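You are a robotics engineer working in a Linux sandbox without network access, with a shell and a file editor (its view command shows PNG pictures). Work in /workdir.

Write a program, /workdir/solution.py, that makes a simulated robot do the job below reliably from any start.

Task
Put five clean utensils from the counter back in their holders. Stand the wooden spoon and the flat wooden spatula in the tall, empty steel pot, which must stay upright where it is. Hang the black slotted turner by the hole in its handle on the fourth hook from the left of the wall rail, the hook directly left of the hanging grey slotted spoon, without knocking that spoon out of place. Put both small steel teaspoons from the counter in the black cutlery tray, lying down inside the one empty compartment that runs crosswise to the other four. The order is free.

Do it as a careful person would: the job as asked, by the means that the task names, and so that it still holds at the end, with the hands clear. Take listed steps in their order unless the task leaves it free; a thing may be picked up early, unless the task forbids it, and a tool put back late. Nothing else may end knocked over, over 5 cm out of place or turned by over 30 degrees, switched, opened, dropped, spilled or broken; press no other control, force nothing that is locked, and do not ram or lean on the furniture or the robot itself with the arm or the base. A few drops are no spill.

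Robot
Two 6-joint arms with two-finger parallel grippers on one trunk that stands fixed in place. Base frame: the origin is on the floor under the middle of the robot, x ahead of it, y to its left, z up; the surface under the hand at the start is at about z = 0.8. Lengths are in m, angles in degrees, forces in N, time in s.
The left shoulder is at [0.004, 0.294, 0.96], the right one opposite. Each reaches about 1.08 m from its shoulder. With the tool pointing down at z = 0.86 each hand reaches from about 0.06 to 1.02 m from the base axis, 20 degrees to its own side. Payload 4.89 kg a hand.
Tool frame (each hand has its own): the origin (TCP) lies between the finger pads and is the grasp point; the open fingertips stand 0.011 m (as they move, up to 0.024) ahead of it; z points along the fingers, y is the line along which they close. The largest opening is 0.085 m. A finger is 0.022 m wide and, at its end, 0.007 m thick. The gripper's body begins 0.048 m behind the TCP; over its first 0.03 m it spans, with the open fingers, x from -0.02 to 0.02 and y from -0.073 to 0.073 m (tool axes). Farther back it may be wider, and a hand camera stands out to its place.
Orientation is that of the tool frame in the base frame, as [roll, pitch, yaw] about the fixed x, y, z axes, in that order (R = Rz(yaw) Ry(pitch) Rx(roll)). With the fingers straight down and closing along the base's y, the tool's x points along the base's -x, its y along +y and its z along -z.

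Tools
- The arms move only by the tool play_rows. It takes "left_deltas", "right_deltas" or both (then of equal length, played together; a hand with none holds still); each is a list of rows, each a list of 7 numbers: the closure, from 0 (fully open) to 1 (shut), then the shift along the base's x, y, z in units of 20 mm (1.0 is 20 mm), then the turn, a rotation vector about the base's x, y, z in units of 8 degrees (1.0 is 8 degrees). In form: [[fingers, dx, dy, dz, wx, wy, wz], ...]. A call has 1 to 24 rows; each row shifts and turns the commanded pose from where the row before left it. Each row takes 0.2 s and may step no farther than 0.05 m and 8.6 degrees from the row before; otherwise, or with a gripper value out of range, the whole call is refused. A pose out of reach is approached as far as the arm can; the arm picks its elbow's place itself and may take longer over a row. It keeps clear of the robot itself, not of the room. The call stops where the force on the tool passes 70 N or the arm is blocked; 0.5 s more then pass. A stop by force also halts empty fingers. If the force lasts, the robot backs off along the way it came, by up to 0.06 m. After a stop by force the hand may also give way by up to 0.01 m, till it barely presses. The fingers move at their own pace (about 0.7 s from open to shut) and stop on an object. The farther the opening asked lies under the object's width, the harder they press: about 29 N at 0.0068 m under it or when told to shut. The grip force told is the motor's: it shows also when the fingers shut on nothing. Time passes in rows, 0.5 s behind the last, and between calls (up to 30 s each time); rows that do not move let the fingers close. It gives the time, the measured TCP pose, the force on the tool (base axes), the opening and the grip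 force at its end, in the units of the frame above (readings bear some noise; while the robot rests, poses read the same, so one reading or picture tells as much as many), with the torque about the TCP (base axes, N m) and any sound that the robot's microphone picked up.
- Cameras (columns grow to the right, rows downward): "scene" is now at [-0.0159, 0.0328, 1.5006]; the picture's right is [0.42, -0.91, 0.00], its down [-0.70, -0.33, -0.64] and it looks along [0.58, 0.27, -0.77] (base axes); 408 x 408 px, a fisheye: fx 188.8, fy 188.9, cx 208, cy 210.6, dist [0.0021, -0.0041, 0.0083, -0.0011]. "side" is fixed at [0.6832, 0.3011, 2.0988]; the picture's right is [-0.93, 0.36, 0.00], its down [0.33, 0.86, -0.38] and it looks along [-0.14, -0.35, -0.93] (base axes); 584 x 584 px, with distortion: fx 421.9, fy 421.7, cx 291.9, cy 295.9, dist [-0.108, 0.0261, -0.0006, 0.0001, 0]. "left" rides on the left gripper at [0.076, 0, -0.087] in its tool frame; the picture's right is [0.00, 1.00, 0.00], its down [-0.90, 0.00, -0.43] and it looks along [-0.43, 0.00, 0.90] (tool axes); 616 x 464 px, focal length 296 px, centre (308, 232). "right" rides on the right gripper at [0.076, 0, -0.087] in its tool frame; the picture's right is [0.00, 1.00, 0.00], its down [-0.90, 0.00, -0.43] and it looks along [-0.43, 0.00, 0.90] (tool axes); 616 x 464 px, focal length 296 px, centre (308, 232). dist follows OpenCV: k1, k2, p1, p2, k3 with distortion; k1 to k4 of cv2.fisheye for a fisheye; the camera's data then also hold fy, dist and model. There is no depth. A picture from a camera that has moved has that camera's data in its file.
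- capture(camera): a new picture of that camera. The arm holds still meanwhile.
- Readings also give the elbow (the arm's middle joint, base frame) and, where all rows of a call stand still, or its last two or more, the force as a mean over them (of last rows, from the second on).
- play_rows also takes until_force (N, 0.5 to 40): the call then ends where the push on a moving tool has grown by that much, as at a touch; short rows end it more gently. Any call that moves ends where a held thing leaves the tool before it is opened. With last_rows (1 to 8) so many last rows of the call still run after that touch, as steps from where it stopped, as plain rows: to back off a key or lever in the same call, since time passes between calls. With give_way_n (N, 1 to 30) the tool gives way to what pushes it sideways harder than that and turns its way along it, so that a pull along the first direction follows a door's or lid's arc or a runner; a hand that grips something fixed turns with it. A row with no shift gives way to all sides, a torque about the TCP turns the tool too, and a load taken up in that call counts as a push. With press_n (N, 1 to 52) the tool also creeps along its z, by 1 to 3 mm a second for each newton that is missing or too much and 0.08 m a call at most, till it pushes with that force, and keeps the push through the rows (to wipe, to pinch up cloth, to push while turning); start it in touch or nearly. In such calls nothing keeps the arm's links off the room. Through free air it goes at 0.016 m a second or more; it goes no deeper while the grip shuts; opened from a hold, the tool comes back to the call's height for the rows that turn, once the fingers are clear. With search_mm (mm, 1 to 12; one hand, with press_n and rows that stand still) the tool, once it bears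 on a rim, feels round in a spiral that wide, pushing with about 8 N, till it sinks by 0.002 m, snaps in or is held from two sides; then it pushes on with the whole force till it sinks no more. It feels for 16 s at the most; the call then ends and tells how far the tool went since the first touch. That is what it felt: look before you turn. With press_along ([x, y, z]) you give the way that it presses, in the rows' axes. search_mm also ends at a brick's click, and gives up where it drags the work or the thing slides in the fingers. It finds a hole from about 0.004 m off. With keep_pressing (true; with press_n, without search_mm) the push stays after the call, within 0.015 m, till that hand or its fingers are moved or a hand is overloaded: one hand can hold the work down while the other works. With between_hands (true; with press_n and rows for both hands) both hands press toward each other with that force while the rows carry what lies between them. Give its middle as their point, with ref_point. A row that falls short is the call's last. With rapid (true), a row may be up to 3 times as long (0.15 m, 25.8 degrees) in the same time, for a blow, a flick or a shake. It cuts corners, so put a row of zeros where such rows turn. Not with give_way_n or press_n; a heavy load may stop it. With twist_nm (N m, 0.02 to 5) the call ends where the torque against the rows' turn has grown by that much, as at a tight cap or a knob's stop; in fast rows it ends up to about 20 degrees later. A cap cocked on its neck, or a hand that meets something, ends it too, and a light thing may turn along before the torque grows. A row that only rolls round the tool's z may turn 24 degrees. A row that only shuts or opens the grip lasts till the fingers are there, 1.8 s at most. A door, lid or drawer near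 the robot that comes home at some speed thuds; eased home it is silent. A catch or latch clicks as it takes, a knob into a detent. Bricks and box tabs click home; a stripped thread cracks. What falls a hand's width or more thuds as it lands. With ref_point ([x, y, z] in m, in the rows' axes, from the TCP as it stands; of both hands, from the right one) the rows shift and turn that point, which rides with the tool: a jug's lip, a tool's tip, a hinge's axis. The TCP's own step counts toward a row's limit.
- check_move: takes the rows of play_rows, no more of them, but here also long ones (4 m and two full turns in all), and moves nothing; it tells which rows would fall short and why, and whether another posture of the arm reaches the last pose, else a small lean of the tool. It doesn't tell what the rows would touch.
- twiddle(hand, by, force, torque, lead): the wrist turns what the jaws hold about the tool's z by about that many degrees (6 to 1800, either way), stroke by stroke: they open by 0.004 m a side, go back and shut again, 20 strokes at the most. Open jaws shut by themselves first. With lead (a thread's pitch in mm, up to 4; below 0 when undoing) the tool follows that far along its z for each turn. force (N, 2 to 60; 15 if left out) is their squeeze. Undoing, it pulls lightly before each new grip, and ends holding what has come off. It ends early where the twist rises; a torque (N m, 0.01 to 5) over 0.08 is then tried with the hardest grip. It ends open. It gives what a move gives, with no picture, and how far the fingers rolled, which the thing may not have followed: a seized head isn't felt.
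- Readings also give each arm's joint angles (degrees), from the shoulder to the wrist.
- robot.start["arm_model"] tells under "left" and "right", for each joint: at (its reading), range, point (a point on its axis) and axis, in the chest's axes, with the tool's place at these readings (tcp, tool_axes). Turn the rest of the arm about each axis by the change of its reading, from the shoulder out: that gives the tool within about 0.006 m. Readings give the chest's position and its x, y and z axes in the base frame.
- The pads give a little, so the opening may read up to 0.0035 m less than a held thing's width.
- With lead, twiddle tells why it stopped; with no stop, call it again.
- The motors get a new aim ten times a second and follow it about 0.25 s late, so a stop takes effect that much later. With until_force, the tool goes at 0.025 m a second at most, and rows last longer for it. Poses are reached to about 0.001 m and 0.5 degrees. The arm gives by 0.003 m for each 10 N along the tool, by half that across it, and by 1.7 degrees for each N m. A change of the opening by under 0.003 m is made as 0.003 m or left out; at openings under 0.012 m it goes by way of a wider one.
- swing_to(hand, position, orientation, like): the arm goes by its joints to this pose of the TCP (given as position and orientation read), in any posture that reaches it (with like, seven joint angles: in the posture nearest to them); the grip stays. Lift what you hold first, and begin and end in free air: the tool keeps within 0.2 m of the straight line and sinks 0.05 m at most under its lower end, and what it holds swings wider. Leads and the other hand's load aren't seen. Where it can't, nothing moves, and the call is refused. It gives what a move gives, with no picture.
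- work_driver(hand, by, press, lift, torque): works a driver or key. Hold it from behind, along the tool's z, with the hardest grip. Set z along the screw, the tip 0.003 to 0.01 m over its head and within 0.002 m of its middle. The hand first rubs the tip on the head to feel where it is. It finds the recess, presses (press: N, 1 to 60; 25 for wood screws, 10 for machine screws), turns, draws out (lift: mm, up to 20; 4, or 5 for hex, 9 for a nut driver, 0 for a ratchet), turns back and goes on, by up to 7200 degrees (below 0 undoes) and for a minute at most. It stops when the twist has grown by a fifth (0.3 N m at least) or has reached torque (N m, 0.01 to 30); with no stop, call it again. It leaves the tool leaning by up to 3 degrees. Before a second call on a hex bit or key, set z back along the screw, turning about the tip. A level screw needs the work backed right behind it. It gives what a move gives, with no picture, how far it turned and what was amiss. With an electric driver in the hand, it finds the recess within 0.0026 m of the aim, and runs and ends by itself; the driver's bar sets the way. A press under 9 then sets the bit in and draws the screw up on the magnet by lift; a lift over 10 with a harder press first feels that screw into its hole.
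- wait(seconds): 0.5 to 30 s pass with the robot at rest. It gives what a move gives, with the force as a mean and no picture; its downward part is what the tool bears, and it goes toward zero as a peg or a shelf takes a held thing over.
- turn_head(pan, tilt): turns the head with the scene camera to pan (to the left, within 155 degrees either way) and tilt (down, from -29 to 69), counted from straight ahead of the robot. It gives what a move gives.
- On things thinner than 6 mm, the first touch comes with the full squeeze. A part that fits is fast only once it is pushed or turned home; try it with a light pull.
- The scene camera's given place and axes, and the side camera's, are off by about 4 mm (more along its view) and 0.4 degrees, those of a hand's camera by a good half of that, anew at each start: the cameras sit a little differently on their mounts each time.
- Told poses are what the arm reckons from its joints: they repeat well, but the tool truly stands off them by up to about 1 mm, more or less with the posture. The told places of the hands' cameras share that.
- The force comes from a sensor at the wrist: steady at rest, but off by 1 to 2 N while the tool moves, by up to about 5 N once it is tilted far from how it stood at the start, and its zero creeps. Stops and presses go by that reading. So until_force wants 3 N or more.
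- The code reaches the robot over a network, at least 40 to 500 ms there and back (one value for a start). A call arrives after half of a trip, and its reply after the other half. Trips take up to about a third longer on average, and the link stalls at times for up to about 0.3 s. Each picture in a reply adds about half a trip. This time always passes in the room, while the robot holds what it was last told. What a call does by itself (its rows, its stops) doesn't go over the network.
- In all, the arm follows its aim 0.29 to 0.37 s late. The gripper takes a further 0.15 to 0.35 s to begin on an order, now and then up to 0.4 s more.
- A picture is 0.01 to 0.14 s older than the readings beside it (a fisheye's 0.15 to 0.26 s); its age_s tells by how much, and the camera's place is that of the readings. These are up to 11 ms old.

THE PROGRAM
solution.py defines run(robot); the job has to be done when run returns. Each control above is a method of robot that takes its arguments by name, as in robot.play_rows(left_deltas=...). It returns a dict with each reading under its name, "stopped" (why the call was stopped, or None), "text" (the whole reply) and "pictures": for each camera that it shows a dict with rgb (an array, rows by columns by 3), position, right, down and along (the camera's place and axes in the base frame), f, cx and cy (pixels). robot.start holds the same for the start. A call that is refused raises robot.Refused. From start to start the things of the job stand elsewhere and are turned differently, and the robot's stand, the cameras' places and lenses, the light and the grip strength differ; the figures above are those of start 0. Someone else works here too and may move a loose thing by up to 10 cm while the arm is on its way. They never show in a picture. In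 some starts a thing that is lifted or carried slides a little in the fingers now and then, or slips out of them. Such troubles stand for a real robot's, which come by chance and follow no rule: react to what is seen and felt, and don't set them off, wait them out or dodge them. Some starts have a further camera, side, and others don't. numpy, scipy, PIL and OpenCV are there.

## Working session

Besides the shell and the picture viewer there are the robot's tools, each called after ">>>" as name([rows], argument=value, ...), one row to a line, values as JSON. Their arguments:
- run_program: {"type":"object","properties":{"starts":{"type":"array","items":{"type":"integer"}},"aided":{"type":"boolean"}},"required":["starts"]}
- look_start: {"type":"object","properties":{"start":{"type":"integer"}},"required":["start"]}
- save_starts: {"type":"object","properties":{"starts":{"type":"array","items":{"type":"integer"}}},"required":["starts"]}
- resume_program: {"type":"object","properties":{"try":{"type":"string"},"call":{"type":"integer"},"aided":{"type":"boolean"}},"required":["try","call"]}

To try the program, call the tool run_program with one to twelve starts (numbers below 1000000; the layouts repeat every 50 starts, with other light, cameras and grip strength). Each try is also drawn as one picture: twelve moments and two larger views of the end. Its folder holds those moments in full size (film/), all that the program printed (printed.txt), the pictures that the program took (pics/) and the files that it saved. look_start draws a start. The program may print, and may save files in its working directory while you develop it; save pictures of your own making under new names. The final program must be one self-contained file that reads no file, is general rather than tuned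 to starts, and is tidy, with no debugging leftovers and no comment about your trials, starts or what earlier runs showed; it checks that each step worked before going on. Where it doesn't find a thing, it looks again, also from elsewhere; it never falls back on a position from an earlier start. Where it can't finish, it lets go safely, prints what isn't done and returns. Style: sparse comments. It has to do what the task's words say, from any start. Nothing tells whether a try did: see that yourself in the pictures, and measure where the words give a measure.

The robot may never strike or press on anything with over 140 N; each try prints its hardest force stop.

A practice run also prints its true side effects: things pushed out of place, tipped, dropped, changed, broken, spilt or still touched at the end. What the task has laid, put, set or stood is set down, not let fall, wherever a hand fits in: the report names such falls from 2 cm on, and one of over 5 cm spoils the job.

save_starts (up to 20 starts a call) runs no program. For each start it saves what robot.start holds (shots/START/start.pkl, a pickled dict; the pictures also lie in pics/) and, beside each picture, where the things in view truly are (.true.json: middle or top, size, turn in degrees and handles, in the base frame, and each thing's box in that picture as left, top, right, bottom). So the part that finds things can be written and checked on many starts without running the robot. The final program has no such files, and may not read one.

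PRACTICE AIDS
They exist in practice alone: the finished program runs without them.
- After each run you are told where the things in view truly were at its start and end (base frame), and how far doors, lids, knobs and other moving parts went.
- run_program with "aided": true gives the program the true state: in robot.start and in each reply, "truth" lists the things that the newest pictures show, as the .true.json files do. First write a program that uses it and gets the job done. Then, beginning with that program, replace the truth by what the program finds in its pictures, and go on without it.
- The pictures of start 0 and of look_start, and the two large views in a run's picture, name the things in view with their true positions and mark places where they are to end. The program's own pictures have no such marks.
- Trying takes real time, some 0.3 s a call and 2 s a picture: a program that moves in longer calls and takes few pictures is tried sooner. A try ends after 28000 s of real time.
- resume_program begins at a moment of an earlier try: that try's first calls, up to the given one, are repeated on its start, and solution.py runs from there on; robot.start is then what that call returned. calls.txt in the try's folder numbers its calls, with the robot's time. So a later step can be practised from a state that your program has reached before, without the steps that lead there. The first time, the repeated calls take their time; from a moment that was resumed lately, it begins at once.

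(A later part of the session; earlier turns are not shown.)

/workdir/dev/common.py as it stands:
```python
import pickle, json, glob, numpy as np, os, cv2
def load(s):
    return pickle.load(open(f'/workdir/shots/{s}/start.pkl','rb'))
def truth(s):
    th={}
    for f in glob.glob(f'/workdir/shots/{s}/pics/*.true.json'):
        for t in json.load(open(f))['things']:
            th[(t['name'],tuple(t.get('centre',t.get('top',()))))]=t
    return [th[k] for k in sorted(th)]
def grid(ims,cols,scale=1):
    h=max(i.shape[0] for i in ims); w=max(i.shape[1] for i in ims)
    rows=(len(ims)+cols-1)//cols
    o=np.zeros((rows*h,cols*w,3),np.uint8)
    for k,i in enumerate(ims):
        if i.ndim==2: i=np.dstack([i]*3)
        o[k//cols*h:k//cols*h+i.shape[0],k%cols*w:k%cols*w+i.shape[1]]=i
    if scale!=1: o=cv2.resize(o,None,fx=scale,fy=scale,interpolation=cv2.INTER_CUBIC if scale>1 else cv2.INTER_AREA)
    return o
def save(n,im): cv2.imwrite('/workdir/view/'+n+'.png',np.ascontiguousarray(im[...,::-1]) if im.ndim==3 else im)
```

View /workdir/view/a.png

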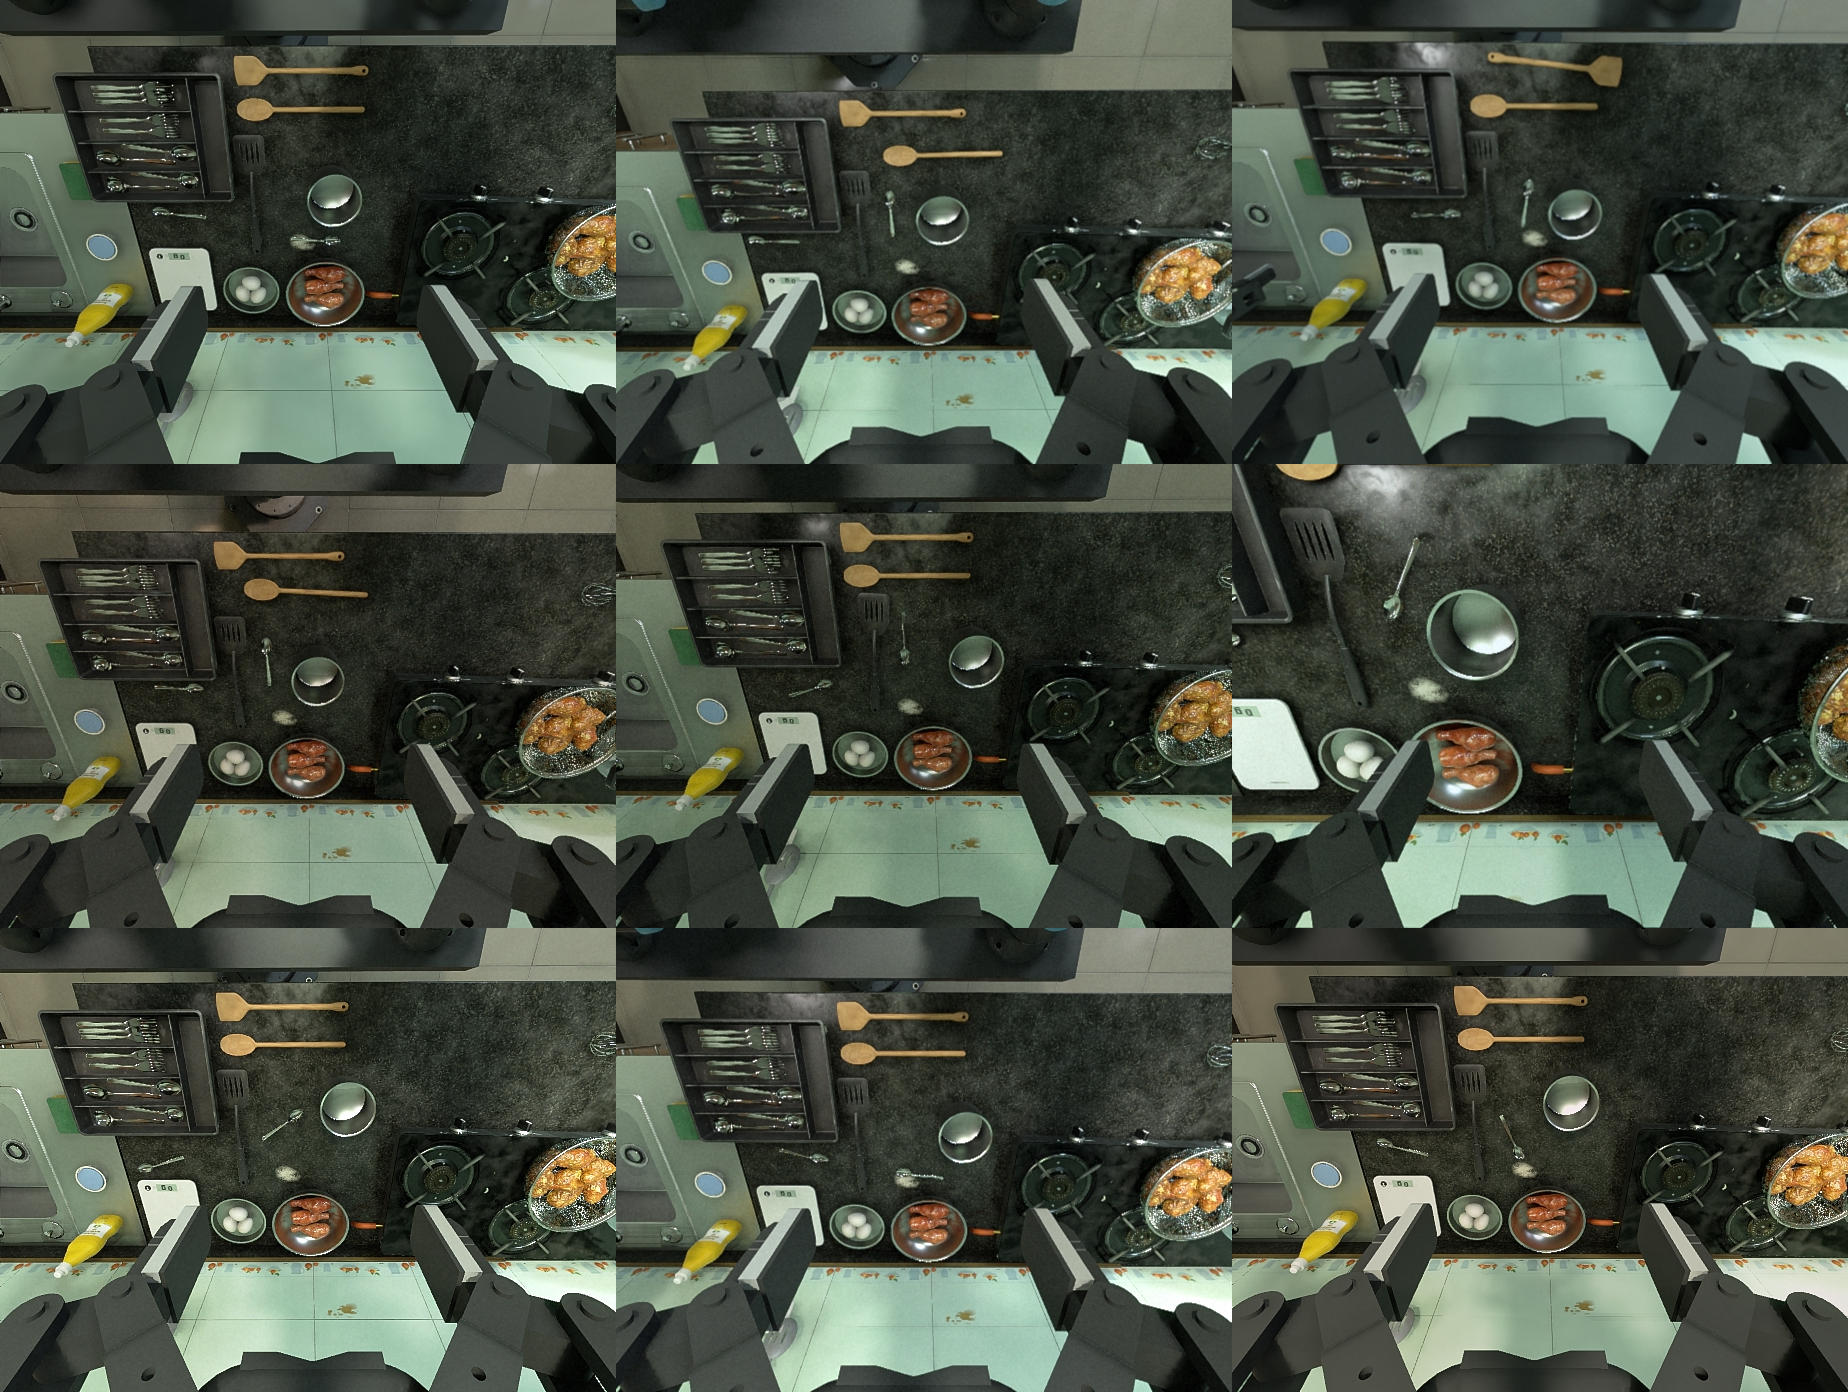

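```bash
cd /workdir; cat > dev/base0.py <<'E'
import numpy as np, cv2, pickle, time
from scipy.spatial.transform import Rotation as Rot

def rot(axis, deg):
    return Rot.from_rotvec(np.radians(deg) * np.asarray(axis, float) / np.linalg.norm(axis)).as_matrix()
X, Y, Z = np.eye(3)
def tool(heading, pitch=0.0):
    """heading: direction of the tool's x (camera side) when pointing down; pitch swings fingers toward that heading"""
    return rot(Z, heading) @ rot(Y, -pitch) @ np.diag([1., -1., -1.])

class Bot:
    def __init__(s, robot):
        s.r = robot; s.last = dict(robot.start); s.closure = {'left': 0., 'right': 0.}; s.n = 0; s.pics=[]
    def pose(s, h):
        return np.array(s.last[h + '_position']), Rot.from_euler('xyz', s.last[h + '_orientation'], degrees=True).as_matrix()
    def play(s, **k):
        t=time.time()
        r = s.r.play_rows(**k); s.last.update(r)
        if r['stopped']: print('STOP', r['stopped'])
        return r
    def move(s, h, p, R=None, speed=1.0, **k):
        p0, R0 = s.pose(h)
        R = R0 if R is None else R
        d = np.asarray(p) - p0; w = Rot.from_matrix(R @ R0.T).as_rotvec(degrees=True)
        n = int(np.ceil(max(np.linalg.norm(d) / 0.045, np.linalg.norm(w) / 8.0, 1e-6) / speed))
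        rows = [[s.closure[h], *(d / n / 0.02), *(w / n / 8)]] * n
        for i in range(0, n, 24):
            r = s.play(**{h + '_deltas': [list(map(float, x)) for x in rows[i:i + 24]]}, **k)
            if r['stopped']: break
        return r
    def grip(s, h, c):
        s.closure[h] = c
        return s.play(**{h + '_deltas': [[c, 0, 0, 0, 0, 0, 0]]})
    def shot(s, cam, tag=''):
        r = s.r.capture(camera=cam); s.last.update(r)
        p = dict(r['pictures'][cam]); p['tag'] = tag; p['cam'] = cam
        p['read'] = {k: v for k, v in s.last.items() if k != 'pictures'}
        with open(f'shot{s.n:03d}_{tag}.pkl', 'wb') as f: pickle.dump(p, f)
        s.n += 1
        return p
    def show(s, h, tag=''):
        print(tag, s.last['clock'], s.last[h + '_position'], s.last[h + '_orientation'], s.last[h + '_joint angles'], 'F', s.last[h + '_contact_force'], 'T', s.last[h + '_torque'], 'w', s.last[h+'_gripper_width'], s.last[h+'_gripper_force'])
E
cat dev/base0.py - > solution.py <<'E'

def run(robot):
    b = Bot(robot)
    t=time.time()
    r = b.move('left', [0.35, 0.55, 1.25]); print(r['text']); print(list(r), list(r['pictures']), time.time()-t)
    b.move('right', [0.40, -0.5, 1.25]); b.show('right')
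    for pan, tilt in [(0, 10), (-40, 0), (40,0)]:
        r = robot.turn_head(pan=pan, tilt=tilt); print(list(r['pictures']))
        b.shot('scene', 'head')
    print(r['text'])
    b.move('right', [0.5, -0.1, 1.2], tool(-90)); b.show('right')
    b.move('right', [0.55, -0.05, 1.1], tool(0)); b.show('right')
    b.shot('right', 'tur')
    b.move('right', [0.6, -0.01, 0.92], tool(0)); b.show('right')
    b.shot('right', 'tur')
    b.move('right', [0.63, -0.01, 0.85], tool(0)); b.show('right')
    b.shot('right', 'tur')
    b.move('right', [0.6, -0.01, 1.1], tool(0)); b.show('right')
    b.move('right', [0.6, -0.057, 1.35], tool(0, 90)); b.show('right')
    b.shot('right', 'rail')
    b.move('right', [0.72, -0.057, 1.38], tool(0, 100)); b.show('right')
    b.shot('right', 'rail')
    b.move('right', [0.82, -0.057, 1.35], tool(0, 90)); b.show('right')
    b.shot('right', 'rail')
    b.move('right', [0.80, -0.10, 1.35], tool(35, 90)); b.show('right')
    b.shot('right', 'rail')
    b.move('right', [0.80, -0.12, 1.37], tool(55, 100)); b.show('right')
    b.shot('right', 'rail')
    b.move('right', [0.7, -0.057, 1.35], tool(0, 90)); b.show('right')
    print(time.time()-t)
E
```

```text
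(no output)
```

>>> run_program(starts=[0], aided=true)

```text
start 0: the program ran to its end; ended at 35 s after 27 calls; force stops 0; side effects: none; picture: runs/003_start0/film.png
truly, at the start (base frame, m): wooden spoon middle [0.32, 0.12, 0.808], turned -90.0 degrees; oil pot top [0.511, 0.197, 0.804], turned -5.0 degrees; wooden spatula middle [0.24, 0.12, 0.806], turned -90.0 degrees; turner middle [0.54, -0.01, 0.81], turned -180.0 degrees; fourth utensil rail hook top [0.887, -0.057, 1.405], turned -90.0 degrees; teaspoon middle [0.663, 0.157, 0.807], turned 89.0 degrees; cutlery tray top [0.39, -0.092, 0.804], turned 0.0 degrees; teaspoon middle [0.584, -0.215, 0.807], turned -100.0 degrees; slotted spoon middle [0.888, -0.15, 1.247], turned 173.0 degrees
truly, at the end (base frame, m): wooden spoon middle [0.32, 0.12, 0.808], turned -90.0 degrees; oil pot top [0.511, 0.197, 0.804], turned -5.0 degrees; wooden spatula middle [0.24, 0.12, 0.806], turned -90.0 degrees; turner middle [0.54, -0.01, 0.81], turned -180.0 degrees; fourth utensil rail hook top [0.887, -0.057, 1.405], turned -90.0 degrees; teaspoon middle [0.663, 0.157, 0.807], turned 89.0 degrees; cutlery tray top [0.39, -0.092, 0.804], turned 0.0 degrees; teaspoon middle [0.584, -0.215, 0.807], turned -100.0 degrees; slotted spoon middle [0.888, -0.15, 1.247], turned 173.0 degrees; socket switch middle [0.931, -0.235, 1.067], turned to -7.0 degrees (shut -7.0, open 7.0); second socket switch middle [0.931, -0.265, 1.067], turned to 7.0 degrees (shut -7.0, open 7.0); right burner knob middle [0.511, 0.557, 0.858], turned to -0.0 degrees (shut 0.0, open 170.0); pan support middle [0.632, 0.511, 0.912], turned -94.0 degrees
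truly, parts that move: right burner knob turns from 0 (shut) to 170 (open) degrees: -0 at the start, -0 to -0 on the way, -0 at the end; socket switch turns from -7 (shut) to 7 (open) degrees: -7 at the start, -7 to -7 on the way, -7 at the end; second socket switch turns from -7 (shut) to 7 (open) degrees: 7 at the start, 7 to 7 on the way, 7 at the end
.9] F [0.1, 0.4, 0.3] T [-0.03, 0.04, 0.0] w 0.0851 0.0
[]
[]
[]
clock: 10.7
left_position: [0.3492, 0.55, 1.2504]
left_orientation: [180.0, 0.1, 179.9]
left_contact_force: [0.3, -0.1, -0.1]
left_torque: [0.02, 0.03, 0.0]
left_gripper_width: 0.0851
left_gripper_force: 0.0
left_joint angles: [-49.2, -24.6, 0.0, 92.7, 68.2, 89.9, -49.3]
left_elbow: [-0.0499, 0.2821, 1.3471]
right_position: [0.3999, -0.4996, 1.2497]
right_orientation: [-179.9, 0.1, 180.0]
right_contact_force: [0.3, 0.7, 0.2]
right_torque: [-0.08, 0.06, 0.0]
right_gripper_width: 0.0851
right_gripper_force: 0.0
right_joint angles: [-35.7, -20.2, 0.0, 90.4, 70.3, 90.0, -35.8]
right_elbow: [-0.0549, -0.3291, 1.3591]
chest position: [0.0, 0.0002, 0.96]
chest axes: [[1.0, 0.0, 0.0], [0.0, 1.0, 0.0], [0.0, 0.0, 1.0]]
head pan, tilt: [39.9, 0.0]
 14.6 [0.501, -0.1014, 1.2003] [-179.9, 0.2, -90.0] [21.5, 5.2, 0.0, 76.1, 81.5, 89.8, -68.5] F [0.8, -1.1, 0.2] T [0.14, 0.13, 0.0] w 0.0851 0.0
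 17.6 [0.5491, -0.0498, 1.0994] [-179.9, -0.3, 0.0] [24.5, 14.5, 0.0, 80.0, 94.9, 90.0, -155.5] F [0.5, 0.3, 0.6] T [-0.04, 0.08, 0.01] w 0.0851 0.1
 20.2 [0.6011, -0.0094, 0.9196] [180.0, 0.0, 0.0] [25.8, 29.8, 0.0, 85.4, 115.2, 90.0, -154.2] F [0.5, -0.6, -0.1] T [0.07, 0.08, 0.01] w 0.0851 0.1
 21.3 [0.6304, -0.0097, 0.8499] [180.0, 0.1, 0.0] [24.7, 37.2, 0.0, 84.6, 121.7, 90.0, -155.3] F [0.0, -0.3, 0.7] T [0.05, 0.01, -0.01] w 0.0851 0.2
 24.0 [0.5992, -0.0096, 1.0992] [180.0, 0.0, 0.0] [25.9, 24.0, 0.0, 67.0, 91.0, 90.0, -154.2] F [0.0, 0.1, 0.2] T [-0.01, 0.01, -0.01] w 0.0851 0.1
 27.0 [0.6002, -0.0551, 1.3401] [-163.2, -85.1, -17.1] [34.3, 9.4, 0.0, 98.2, 191.9, 124.4, -175.3] F [-0.9, 3.0, -4.7] T [0.04, -0.64, -0.37] w 0.0851 0.1
 27.9 [0.6299, -0.0555, 1.3502] [-129.6, -86.0, -50.7] [32.3, 12.5, 0.0, 94.4, 193.9, 122.4, -175.3] F [-0.9, 2.5, -2.9] T [0.05, -0.41, -0.3] w 0.0851 0.0
 29.3 [0.7347, -0.0556, 1.35] [-120.8, -85.7, -59.4] [26.4, 22.8, 0.0, 80.9, 191.2, 116.6, -175.3] F [-0.7, 3.1, -4.4] T [0.05, -0.6, -0.36] w 0.0851 0.2
 30.7 [0.7607, -0.0735, 1.3502] [-102.5, -85.3, -63.8] [17.7, 20.8, 0.0, 84.3, 194.1, 93.9, -175.3] F [0.1, 3.9, -3.8] T [0.16, -0.49, -0.47] w 0.0851 0.0
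 33.5 [0.8002, -0.12, 1.3707] [1.2, -80.1, -126.2] [-2.8, 35.0, 0.0, 65.9, 208.9, 33.6, -165.0] F [0.1, 4.0, -2.0] T [0.33, -0.17, -0.23] w 0.0851 0.0
 35.2 [0.7428, -0.0848, 1.3587] [-36.3, -83.8, -119.8] [12.3, 19.1, 0.0, 89.3, 203.5, 78.6, -175.3] F [-0.5, 3.7, -3.8] T [0.32, -0.46, -0.44] w 0.0851 0.0
43.02924609184265
```

```bash
cd /workdir; ls runs/003_start0 runs/003_start0/pics; head -c 1500 runs/003_start0/printed.txt; cat runs/003_start0/calls.txt | cut -c1-200 | head; cat > dev/sh.py <<'E'
import sys
from common import *
d=sys.argv[1]; sel=[int(x) for x in sys.argv[2].split(',')]; cols=int(sys.argv[3]); sc=float(sys.argv[4]) if len(sys.argv)>4 else 1
fs=sorted(glob.glob(f'/workdir/runs/{d}*/shot*.pkl'))
ims=[]
for i in sel:
    p=pickle.load(open(fs[i],'rb')); im=p['rgb'].copy()
    cv2.putText(im,f"{i} {p['tag']}",(3,14),0,0.5,(255,255,0),1); ims.append(im)
save('a',grid(ims,cols,sc))
E
python3 dev/sh.py 003 0,1,2,3,4,5 3
```

```text
runs/003_start0:
calls.txt
film
film.png
pics
printed.txt
shot000_head.pkl
shot001_head.pkl
shot002_head.pkl
shot003_tur.pkl
shot004_tur.pkl
shot005_tur.pkl
shot006_rail.pkl
shot007_rail.pkl
shot008_rail.pkl
shot009_rail.pkl
shot010_rail.pkl
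solution.py

runs/003_start0/pics:
000_left.json
000_left.png
000_right.json
000_right.png
000_scene.json
000_scene.png
000_side.json
000_side.png
005_scene.json
005_scene.png
007_scene.json
007_scene.png
009_scene.json
009_scene.png
013_right.json
013_right.png
015_right.json
015_right.png
017_right.json
017_right.png
021_right.json
021_right.png
023_right.json
023_right.png
026_right.json
026_right.png
028_right.json
028_right.png
030_right.json
030_right.png
clock: 2.9
left_position: [0.3497, 0.5492, 1.2504]
left_orientation: [-179.7, 0.1, 179.9]
left_contact_force: [-0.7, -0.7, 0.2]
left_torque: [0.1, -0.11, 0.01]
left_gripper_width: 0.0851
left_gripper_force: 0.1
left_joint angles: [-49.2, -24.5, 0.0, 92.6, 68.0, 89.8, -49.3]
left_elbow: [-0.0499, 0.2821, 1.3471]
right_position: [0.3598, -0.145, 1.4751]
right_orientation: [180.0, 0.1, 180.0]
right_contact_force: [0.1, -0.2, 0.3]
right_torque: [0.02, 0.02, -0.01]
right_gripper_width: 0.0851
right_gripper_force: 0.0
right_joint angles: [23.3, 12.5, 0.0, 16.7, 29.4, 90.0, 23.3]
right_elbow: [0.1419, -0.377, 1.3749]
left joints allow a turn about the tool's z of: [120.0, -220.0]
chest position: [-0.0001, -0.0, 0.96]
chest axes: [[1.0, 0.0, 0.0001], [0.0, 1.0, 0.0002], [-0.0001, -0.0002, 1.0]]
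head pan, tilt: [25.1, 50.4]
['stopped', 'text', 'clock', 'left_position', 'left_orientation', 'left_contact_force', 'left_torque', 'left_gripper_width', 'left_gripper_force', 'left_joint angles', 'left_elbow', 'right_position', 'right_orientation', 'right_contact_force', 'right_torque', 'right_gripper_width', 'right_gripper_force', 'right_joint angles', 'right_elbow', "left joints allow a turn about the tool's z of", 'chest position', 'chest axes', 'head pan, tilt', 'truth', 'pictures'] [] 2.023369789123535
 5.5 [0.3997, -0.4993, 1.2499] [179.8, 0.0, 180.0] [-35.9, -20.1, 0.0, 90.3, 70.1, 89.8, -35.9] F [0.1, 0.4, 0.3] T [-0.03, 0.04, 0.0] w 0.0851 0.0
[]
[]
[]
clock: 10.7
left_position: [0.31 2.9 s play_rows
2 5.5 s play_rows
3 7.0 s turn_head
4 7.0 s capture
5 8.6 s turn_head
6 8.7 s capture
7 10.7 s turn_head
8 10.7 s capture
9 14.6 s play_rows
10 17.6 s play_rows
```

View /workdir/view/a.png

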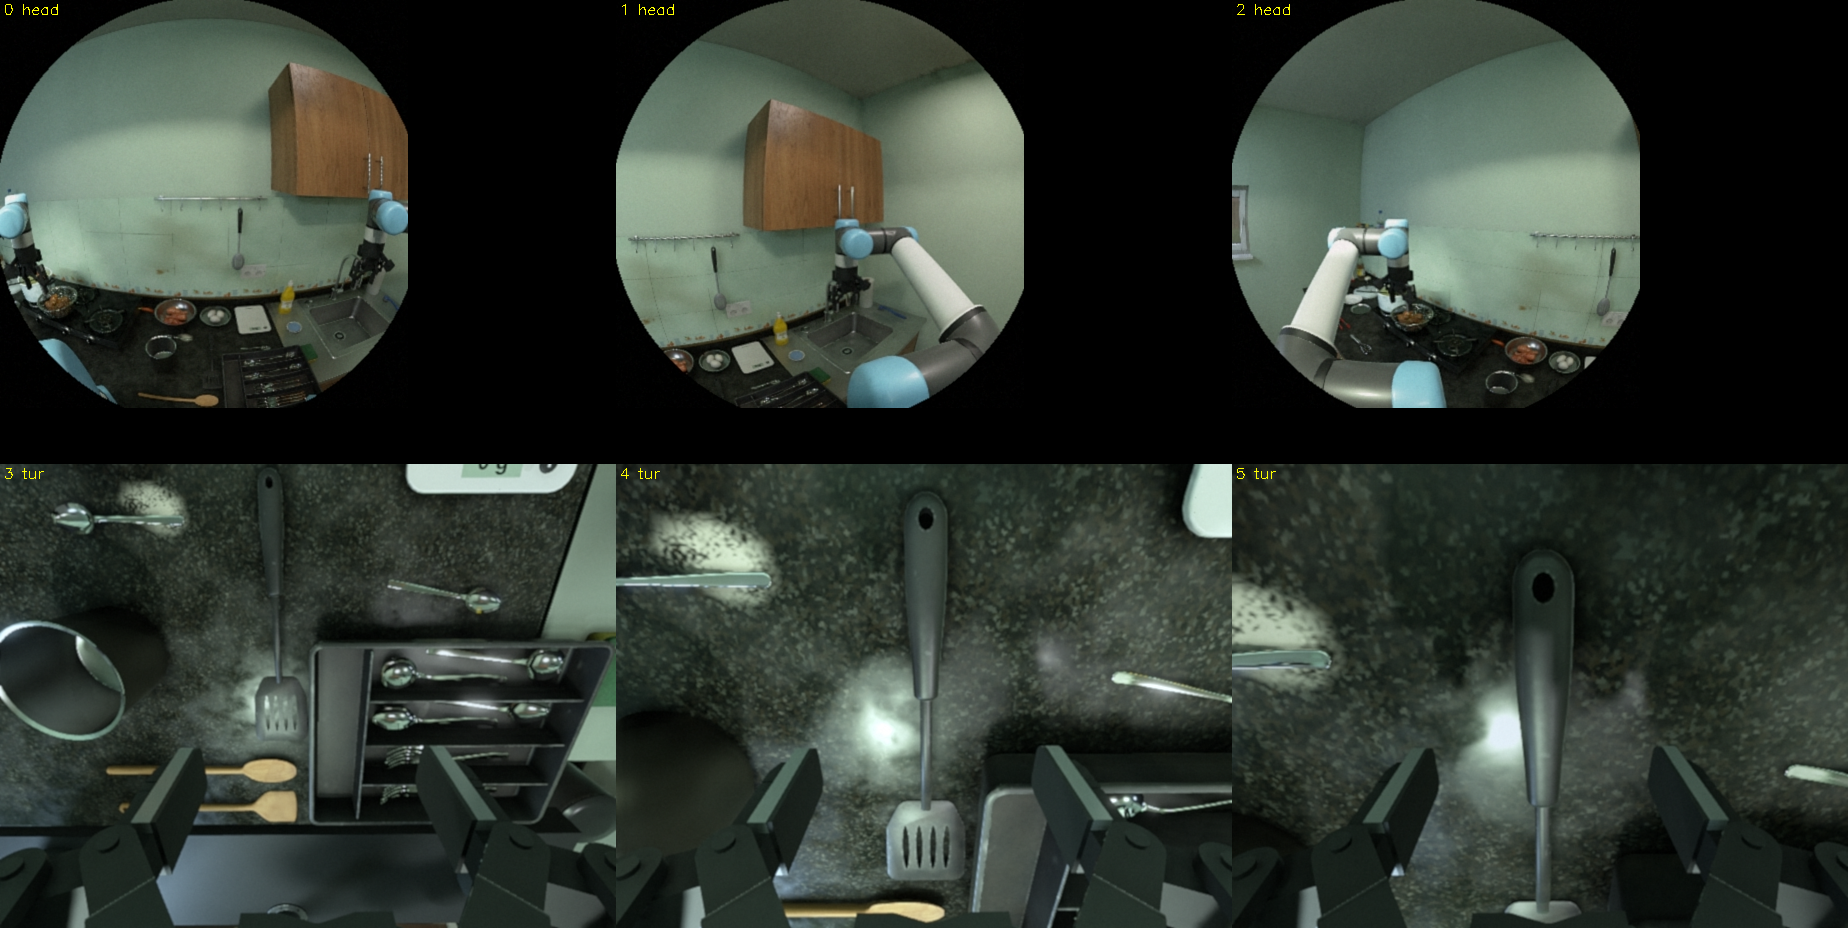

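```bash
cd /workdir; python3 dev/sh.py 003 6,7,8,9,10 3
```

```text
(no output)
```

View /workdir/view/a.png

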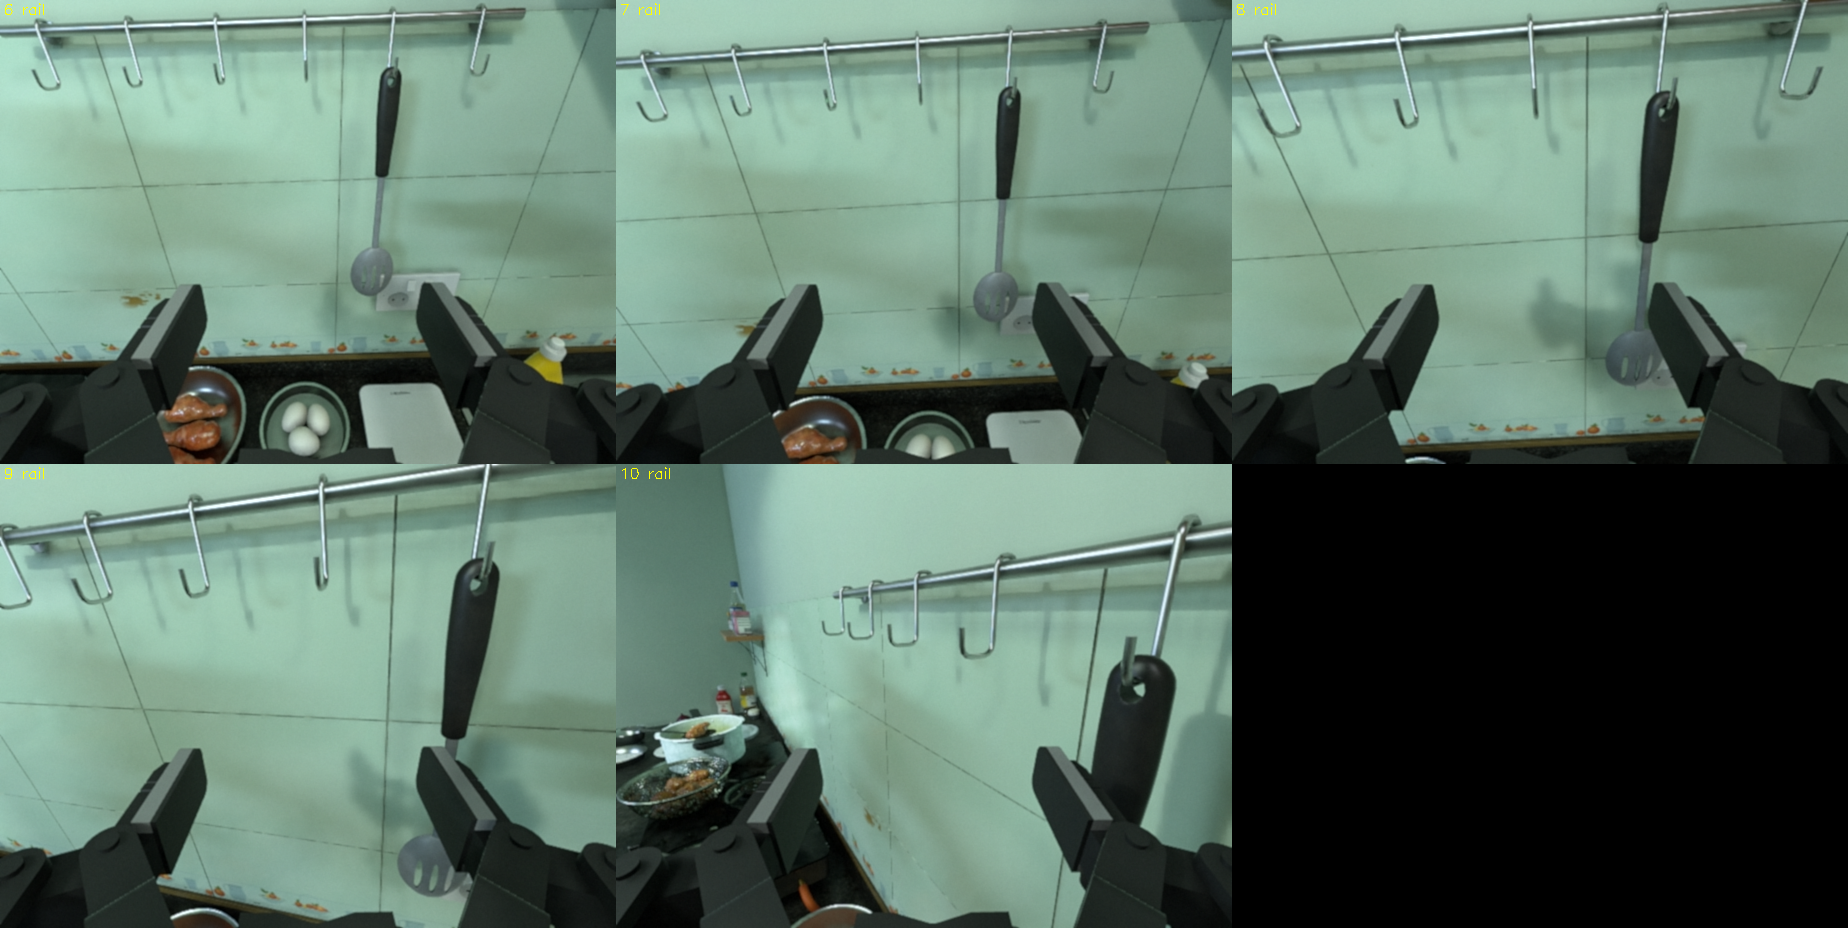

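```bash
cd /workdir; cat >> dev/common.py <<'E'
def shots(d):
    return [pickle.load(open(f,'rb')) for f in sorted(glob.glob(f'/workdir/runs/{d}*/shot*.pkl'))]
def project(p,P):
    d=np.asarray(P,float)-p['position']
    z=d@p['along']
    return np.stack([p['cx']+p['f']*(d@p['right'])/z,p['cy']+p['f']*(d@p['down'])/z],-1)
def ray(p,uv):
    uv=np.asarray(uv,float)
    d=p['along']+((uv[...,0:1]-p['cx'])*p['right']+(uv[...,1:2]-p['cy'])*p['down'])/p['f']
    return d/np.linalg.norm(d,axis=-1,keepdims=True)
def rect(p,o,a,b,na,nb,res,interp=cv2.INTER_CUBIC):
    i,j=np.meshgrid(np.arange(na),np.arange(nb))
    P=np.asarray(o,float)+i[...,None]*res*np.asarray(a,float)+j[...,None]*res*np.asarray(b,float)
    uv=(project(p,P)-0.5).astype(np.float32)
    return cv2.remap(p['rgb'],uv[...,0],uv[...,1],interp)
def gridlines(im,step,col=(255,0,0)):
    im=im.copy()
    im[::step,::3]=col; im[::3,::step]=col
    return im
E
cat > dev/t2.py <<'E'
from common import *
S=shots('003')
ims=[]
for k,y in [(10,-0.057),(10,0.036),(9,0.036),(9,0.129),(8,-0.243),(8,0.129)]:
    ims.append(gridlines(rect(S[k],[0.85,y,1.49],[1,0,0],[0,0,-1],450,550,0.0002),50))
save('a',grid(ims,3))
E
cd dev; python3 t2.py
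```

```text
(no output)
```

View /workdir/view/a.png

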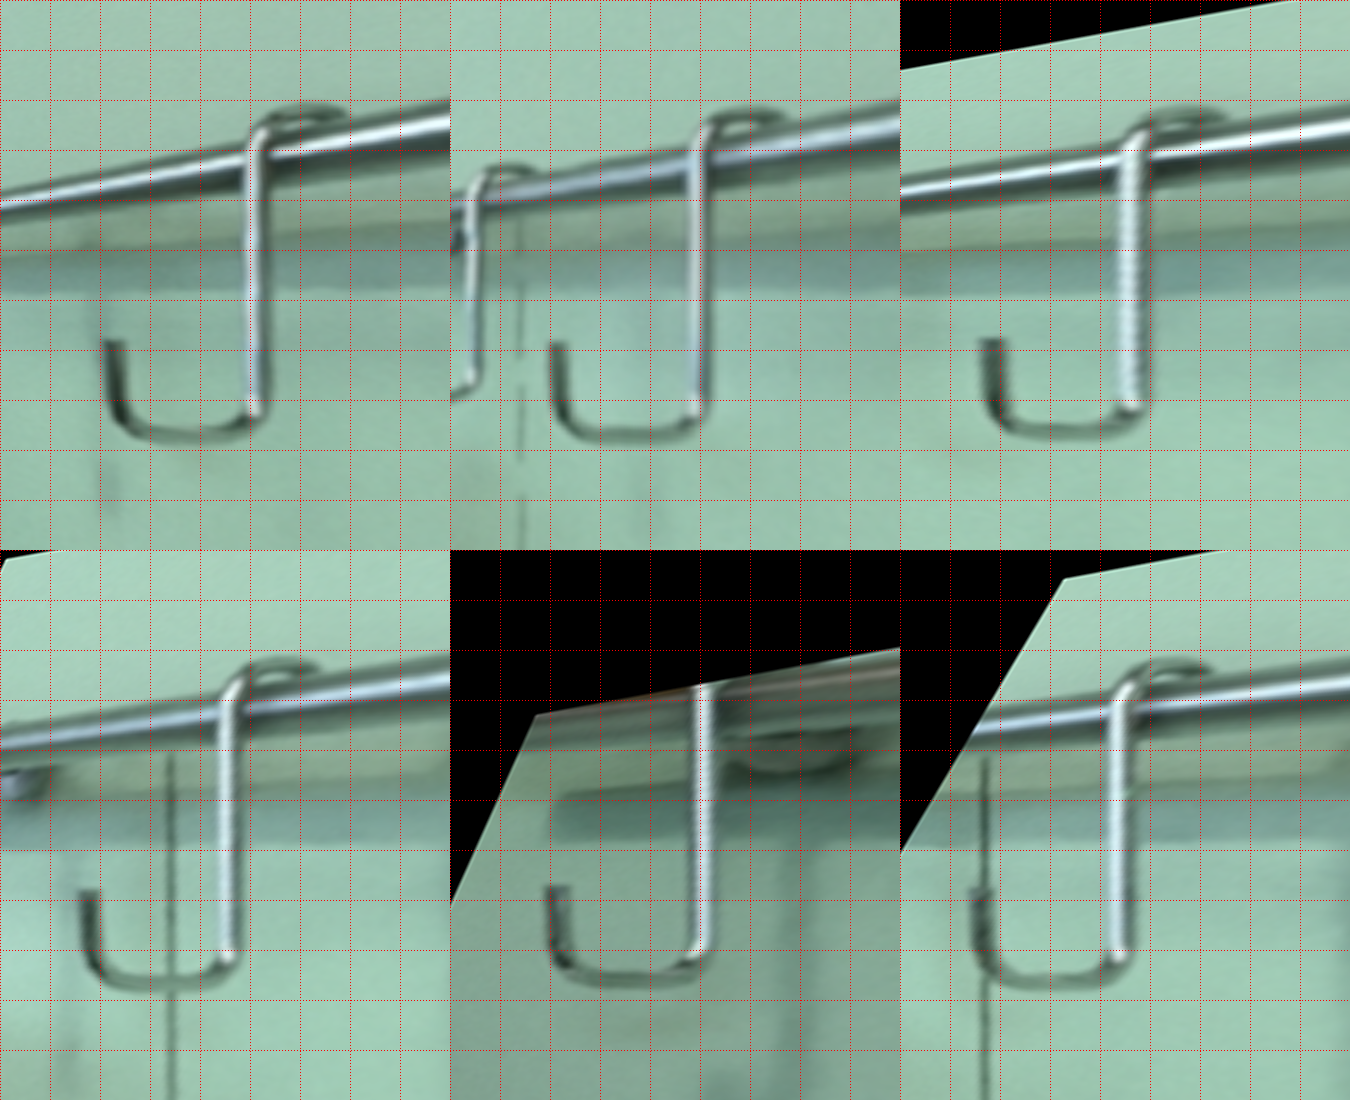

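```bash
cd /workdir
cat > dev/kin.py <<'E'
import numpy as np
from scipy.spatial.transform import Rotation as Rot
from common import load
M=load(0)['arm_model']
def rv(a,deg): return Rot.from_rotvec(np.radians(deg)*np.asarray(a,float)).as_matrix()
def fk(h,q,full=False):
    m=M[h]; R=np.eye(3); t=np.array([0,0,0.96]); pts=[]; axs=[]
    for i in range(7):
        a=np.array(m['axis'][i]); p=np.array(m['point'][i])
        pts.append(R@p+t); axs.append(R@a)
        Ri=rv(a,q[i]-m['at'][i]); t=t+R@(p-Ri@p); R=R@Ri
    P=R@np.array(m['tcp'])+t; RR=R@np.array(m['tool_axes']).T
    return (P,RR,np.array(pts),np.array(axs)) if full else (P,RR)
def ik(h,P,R,q0=None):
    q=np.array([20,20,0,70,120,90,0.] if q0 is None else q0,float)
    for it in range(100):
        p,r,pts,axs=fk(h,q,True)
        e=np.r_[P-p,0.3*Rot.from_matrix(R@r.T).as_rotvec()]
        if np.linalg.norm(e)<1e-5: break
        J=np.vstack([np.cross(axs,p-pts).T,0.3*axs.T])
        dq=J.T@np.linalg.solve(J@J.T+1e-5*np.eye(6),e)
        dq*=min(1,0.3/np.abs(dq).max()); q+=np.degrees(dq); q[3]=max(q[3],2)
    return q,np.linalg.norm(e)
E
cat >> dev/common.py <<'E'
def ray_any(p,uv):
    K=np.array([[p['f'],0,p['cx']],[0,p.get('fy',p['f']),p['cy']],[0,0,1.]])
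    pt=np.array(uv,float).reshape(-1,1,2)
    if p.get('model')=='fisheye': n=cv2.fisheye.undistortPoints(pt,K,np.array(p['dist'],float))
    elif 'dist' in p: n=cv2.undistortPoints(pt,K,np.array(p['dist'],float))
    else: n=cv2.undistortPoints(pt,K,None)
    n=n.reshape(2); d=p['along']+n[0]*p['right']+n[1]*p['down']; return d/np.linalg.norm(d)
def tri(obs):
    A=np.zeros((3,3)); b=np.zeros(3)
    for p,uv in obs:
        d=ray_any(p,uv); Q=np.eye(3)-np.outer(d,d); A+=Q; b+=Q@p['position']
    return np.linalg.solve(A,b)
E
cat > dev/t3.py <<'E'
from common import *
S=shots('003'); d=load(0)['pictures']
print(tri([(S[1],(762-616,230)),(d['side'],(187,124))]))
print(tri([(S[0],(295,195)),(d['side'],(187,124))]))
print(tri([(S[0],(272,191)),(d['side'],(36,175))]))
print(S[0]['position'],S[1]['position'])
from kin import *
from base0 import tool,rot,Y,Z
for hole in [(0.923,-0.007,1.422),(0.873,-0.007,1.422),(0.873,-0.107,1.422),(0.923,-0.107,1.422)]:
  for h in ['right','left']:
    for gam,beta,g,head in [(15,55,0.09,0),(15,55,0.09,15),(25,55,0.09,0),(25,55,0.09,15),(35,55,0.09,0),(25,0,0.09,0)]:
        if h=='left': head=-head
        th=90-beta+gam
        R=rot(Z,head)@tool(180,-th); u=rot(Z,head)@np.array([np.sin(np.radians(beta)),0,np.cos(np.radians(beta))])
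        q,e=ik(h,np.array(hole)-g*u,R)
        _,_,pts,axs=fk(h,q,True)
        print(hole,h,gam,beta,head,np.round(q),round(e,3),np.round(pts[4],2),np.round(pts[5],2))
E
cd dev; python3 t3.py
```

```text
[ 0.65465799 -0.31888117  1.50834697]
[ 0.65436662 -0.32101124  1.50781674]
[ 0.94850429 -0.32827285  1.49812154]
[0.0082 0.     1.5637] [-0.0161 -0.0587  1.58  ]
(0.923, -0.007, 1.422) right 15 55 0 [ 24.  51.   0.   3. 102. 108.  16.] 0.0 [ 0.65 -0.15  1.45] [ 0.6  -0.03  1.45]
(0.923, -0.007, 1.422) right 15 55 15 [ 18.  39.   0.  27. 116.  93.   2.] 0.0 [ 0.65 -0.21  1.45] [ 0.61 -0.09  1.45]
(0.923, -0.007, 1.422) right 25 55 0 [ 25.  40.   0.  32. 130. 111.  13.] 0.0 [ 0.64 -0.14  1.41] [ 0.59 -0.03  1.41]
(0.923, -0.007, 1.422) right 25 55 15 [ 19.  34.   0.  43. 137.  93.   2.] 0.0 [ 0.64 -0.22  1.4 ] [ 0.6 -0.1  1.4]
(0.923, -0.007, 1.422) right 35 55 0 [ 25.  38.   0.  43. 149. 114.   9.] 0.0 [ 0.64 -0.14  1.36] [ 0.59 -0.02  1.36]
(0.923, -0.007, 1.422) right 25 0 0 [ 23.  76.   0.   2. 195. 110. -10.] 0.055 [ 0.79 -0.11  1.14] [0.74 0.01 1.14]
(0.923, -0.007, 1.422) left 15 55 0 [ 25.  59.   0.   2.  94. 109.  17.] 0.007 [0.7  0.12 1.37] [0.65 0.   1.37]
(0.923, -0.007, 1.422) left 15 55 -15 [ 20.  41.   0.  23. 114.  93.   3.] 0.0 [0.65 0.2  1.45] [0.61 0.08 1.45]
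(0.923, -0.007, 1.422) left 25 55 0 [ 26.  42.   0.  29. 128. 112.  14.] 0.0 [0.65 0.13 1.41] [0.59 0.02 1.41]
(0.923, -0.007, 1.422) left 25 55 -15 [ 20.  35.   0.  41. 136.  94.   2.] 0.0 [0.64 0.2  1.4 ] [0.6  0.08 1.4 ]
(0.923, -0.007, 1.422) left 35 55 0 [ 26.  39.   0.  40. 147. 115.  10.] 0.0 [0.64 0.12 1.36] [0.59 0.01 1.36]
(0.923, -0.007, 1.422) left 25 0 0 [ 24.  85.   0.   2. 186. 111. -10.] 0.026 [0.8  0.09 1.01] [ 0.75 -0.03  1.01]
(0.873, -0.007, 1.422) right 15 55 0 [ 26.  35.   0.  33. 115. 109.  17.] 0.0 [ 0.61 -0.15  1.45] [ 0.55 -0.04  1.45]
(0.873, -0.007, 1.422) right 15 55 15 [ 20.  29.   0.  43. 122.  94.   3.] 0.0 [ 0.61 -0.22  1.45] [ 0.56 -0.1   1.45]
(0.873, -0.007, 1.422) right 25 55 0 [ 26.  31.   0.  46. 135. 113.  14.] 0.0 [ 0.6  -0.14  1.41] [ 0.54 -0.03  1.41]
(0.873, -0.007, 1.422) right 25 55 15 [ 20.  26.   0.  55. 141.  94.   3.] 0.0 [ 0.6  -0.22  1.4 ] [ 0.55 -0.1   1.4 ]
(0.873, -0.007, 1.422) right 35 55 0 [ 27.  30.   0.  55. 153. 115.  10.] 0.0 [ 0.6  -0.14  1.36] [ 0.54 -0.02  1.36]
(0.873, -0.007, 1.422) right 25 0 0 [ 24.  59.   0.  36. 212. 112. -11.] 0.0 [ 0.75 -0.1   1.14] [0.7  0.01 1.14]
(0.873, -0.007, 1.422) left 15 55 0 [ 27.  37.   0.  29. 113. 110.  18.] 0.0 [0.61 0.14 1.45] [0.55 0.02 1.45]
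(0.873, -0.007, 1.422) left 15 55 -15 [ 21.  31.   0.  41. 121.  95.   4.] 0.0 [0.61 0.2  1.45] [0.56 0.08 1.45]
(0.873, -0.007, 1.422) left 25 55 0 [ 28.  33.   0.  44. 134. 114.  15.] 0.0 [0.6  0.13 1.41] [0.54 0.02 1.41]
(0.873, -0.007, 1.422) left 25 55 -15 [ 21.  27.   0.  53. 140.  95.   3.] 0.0 [0.6 0.2 1.4] [0.55 0.08 1.4 ]
(0.873, -0.007, 1.422) left 35 55 0 [ 28.  32.   0.  52. 152. 116.  10.] 0.0 [0.6  0.12 1.36] [0.54 0.01 1.36]
(0.873, -0.007, 1.422) left 25 0 0 [ 25.  61.   0.  32. 211. 113. -11.] 0.0 [0.75 0.09 1.14] [ 0.7  -0.03  1.14]
(0.873, -0.107, 1.422) right 15 55 0 [ 17.  25.   0.  50. 123. 103.  11.] 0.0 [ 0.59 -0.25  1.45] [ 0.55 -0.13  1.45]
(0.873, -0.107, 1.422) right 15 55 15 [ 11.  21.   0.  55. 126.  87.  -3.] 0.0 [ 0.58 -0.31  1.45] [ 0.56 -0.19  1.45]
(0.873, -0.107, 1.422) right 25 55 0 [ 18.  22.   0.  60. 141. 106.   9.] 0.0 [ 0.58 -0.24  1.41] [ 0.54 -0.12  1.41]
(0.873, -0.107, 1.422) right 25 55 15 [ 11.  19.   0.  65. 144.  86.  -2.] 0.0 [ 0.57 -0.31  1.4 ] [ 0.55 -0.19  1.4 ]
(0.873, -0.107, 1.422) right 35 55 0 [ 19.  22.   0.  68. 158. 107.   7.] 0.0 [ 0.58 -0.24  1.36] [ 0.54 -0.12  1.36]
(0.873, -0.107, 1.422) right 25 0 0 [ 16.  49.   0.  55. 220. 105.  -7.] 0.0 [ 0.73 -0.22  1.14] [ 0.7  -0.09  1.14]
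(0.873, -0.107, 1.422) left 15 55 0 [ 33.  53.   0.   2.  98. 115.  23.] 0.21 [0.61 0.05 1.44] [ 0.54 -0.06  1.44]
(0.873, -0.107, 1.422) left 15 55 -15 [ 29.  48.   0.  11. 108. 100.   9.] 0.0 [0.63 0.1  1.45] [ 0.57 -0.01  1.45]
(0.873, -0.107, 1.422) left 25 55 0 [ 35.  51.   0.  11. 117. 119.  19.] 0.0 [0.61 0.03 1.41] [ 0.54 -0.07  1.41]
(0.873, -0.107, 1.422) left 25 55 -15 [ 29.  39.   0.  34. 132. 102.   7.] 0.0 [0.62 0.1  1.41] [ 0.55 -0.01  1.41]
(0.873, -0.107, 1.422) left 35 55 0 [ 35.  46.   0.  29. 140. 123.  14.] 0.0 [0.61 0.02 1.36] [ 0.54 -0.08  1.36]
(0.873, -0.107, 1.422) left 25 0 0 [ 32.  69.   0.  20. 207. 119. -15.] 0.322 [ 0.73 -0.    1.12] [ 0.66 -0.11  1.12]
(0.923, -0.107, 1.422) right 15 55 0 [ 16.  33.   0.  37. 119. 102.  10.] 0.0 [ 0.64 -0.25  1.45] [ 0.6  -0.13  1.45]
(0.923, -0.107, 1.422) right 15 55 15 [ 10.  29.   0.  43. 122.  86.  -3.] 0.0 [ 0.63 -0.31  1.45] [ 0.61 -0.19  1.45]
(0.923, -0.107, 1.422) right 25 55 0 [ 17.  29.   0.  49. 138. 104.   8.] 0.0 [ 0.63 -0.24  1.41] [ 0.59 -0.12  1.41]
(0.923, -0.107, 1.422) right 25 55 15 [ 10.  26.   0.  55. 141.  86.  -3.] 0.0 [ 0.62 -0.31  1.4 ] [ 0.6  -0.19  1.4 ]
(0.923, -0.107, 1.422) right 35 55 0 [ 17.  28.   0.  58. 155. 106.   6.] 0.0 [ 0.63 -0.24  1.36] [ 0.59 -0.12  1.36]
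(0.923, -0.107, 1.422) right 25 0 0 [ 15.  57.   0.  40. 213. 104.  -7.] 0.0 [ 0.78 -0.22  1.14] [ 0.75 -0.1   1.14]
(0.923, -0.107, 1.422) left 15 55 0 [ 31.  71.   0.   2.  77. 114.  21.] 0.294 [0.72 0.01 1.21] [ 0.65 -0.1   1.21]
(0.923, -0.107, 1.422) left 15 55 -15 [27. 67.  0.  2. 88. 99.  8.] 0.244 [0.73 0.07 1.26] [ 0.68 -0.04  1.26]
(0.923, -0.107, 1.422) left 25 55 0 [ 32.  56.   0.   2. 113. 118.  18.] 0.224 [0.63 0.05 1.41] [ 0.57 -0.06  1.41]
(0.923, -0.107, 1.422) left 25 55 -15 [ 27.  52.   0.  11. 122. 101.   6.] 0.0 [0.66 0.1  1.41] [ 0.6  -0.01  1.41]
(0.923, -0.107, 1.422) left 35 55 0 [ 33.  54.   0.  14. 134. 121.  13.] 0.164 [0.65 0.03 1.36] [ 0.58 -0.08  1.36]
(0.923, -0.107, 1.422) left 25 0 0 [ 30.  89.   0.   2. 185. 117. -14.] 0.101 [0.76 0.01 0.96] [ 0.7  -0.1   0.96]
```

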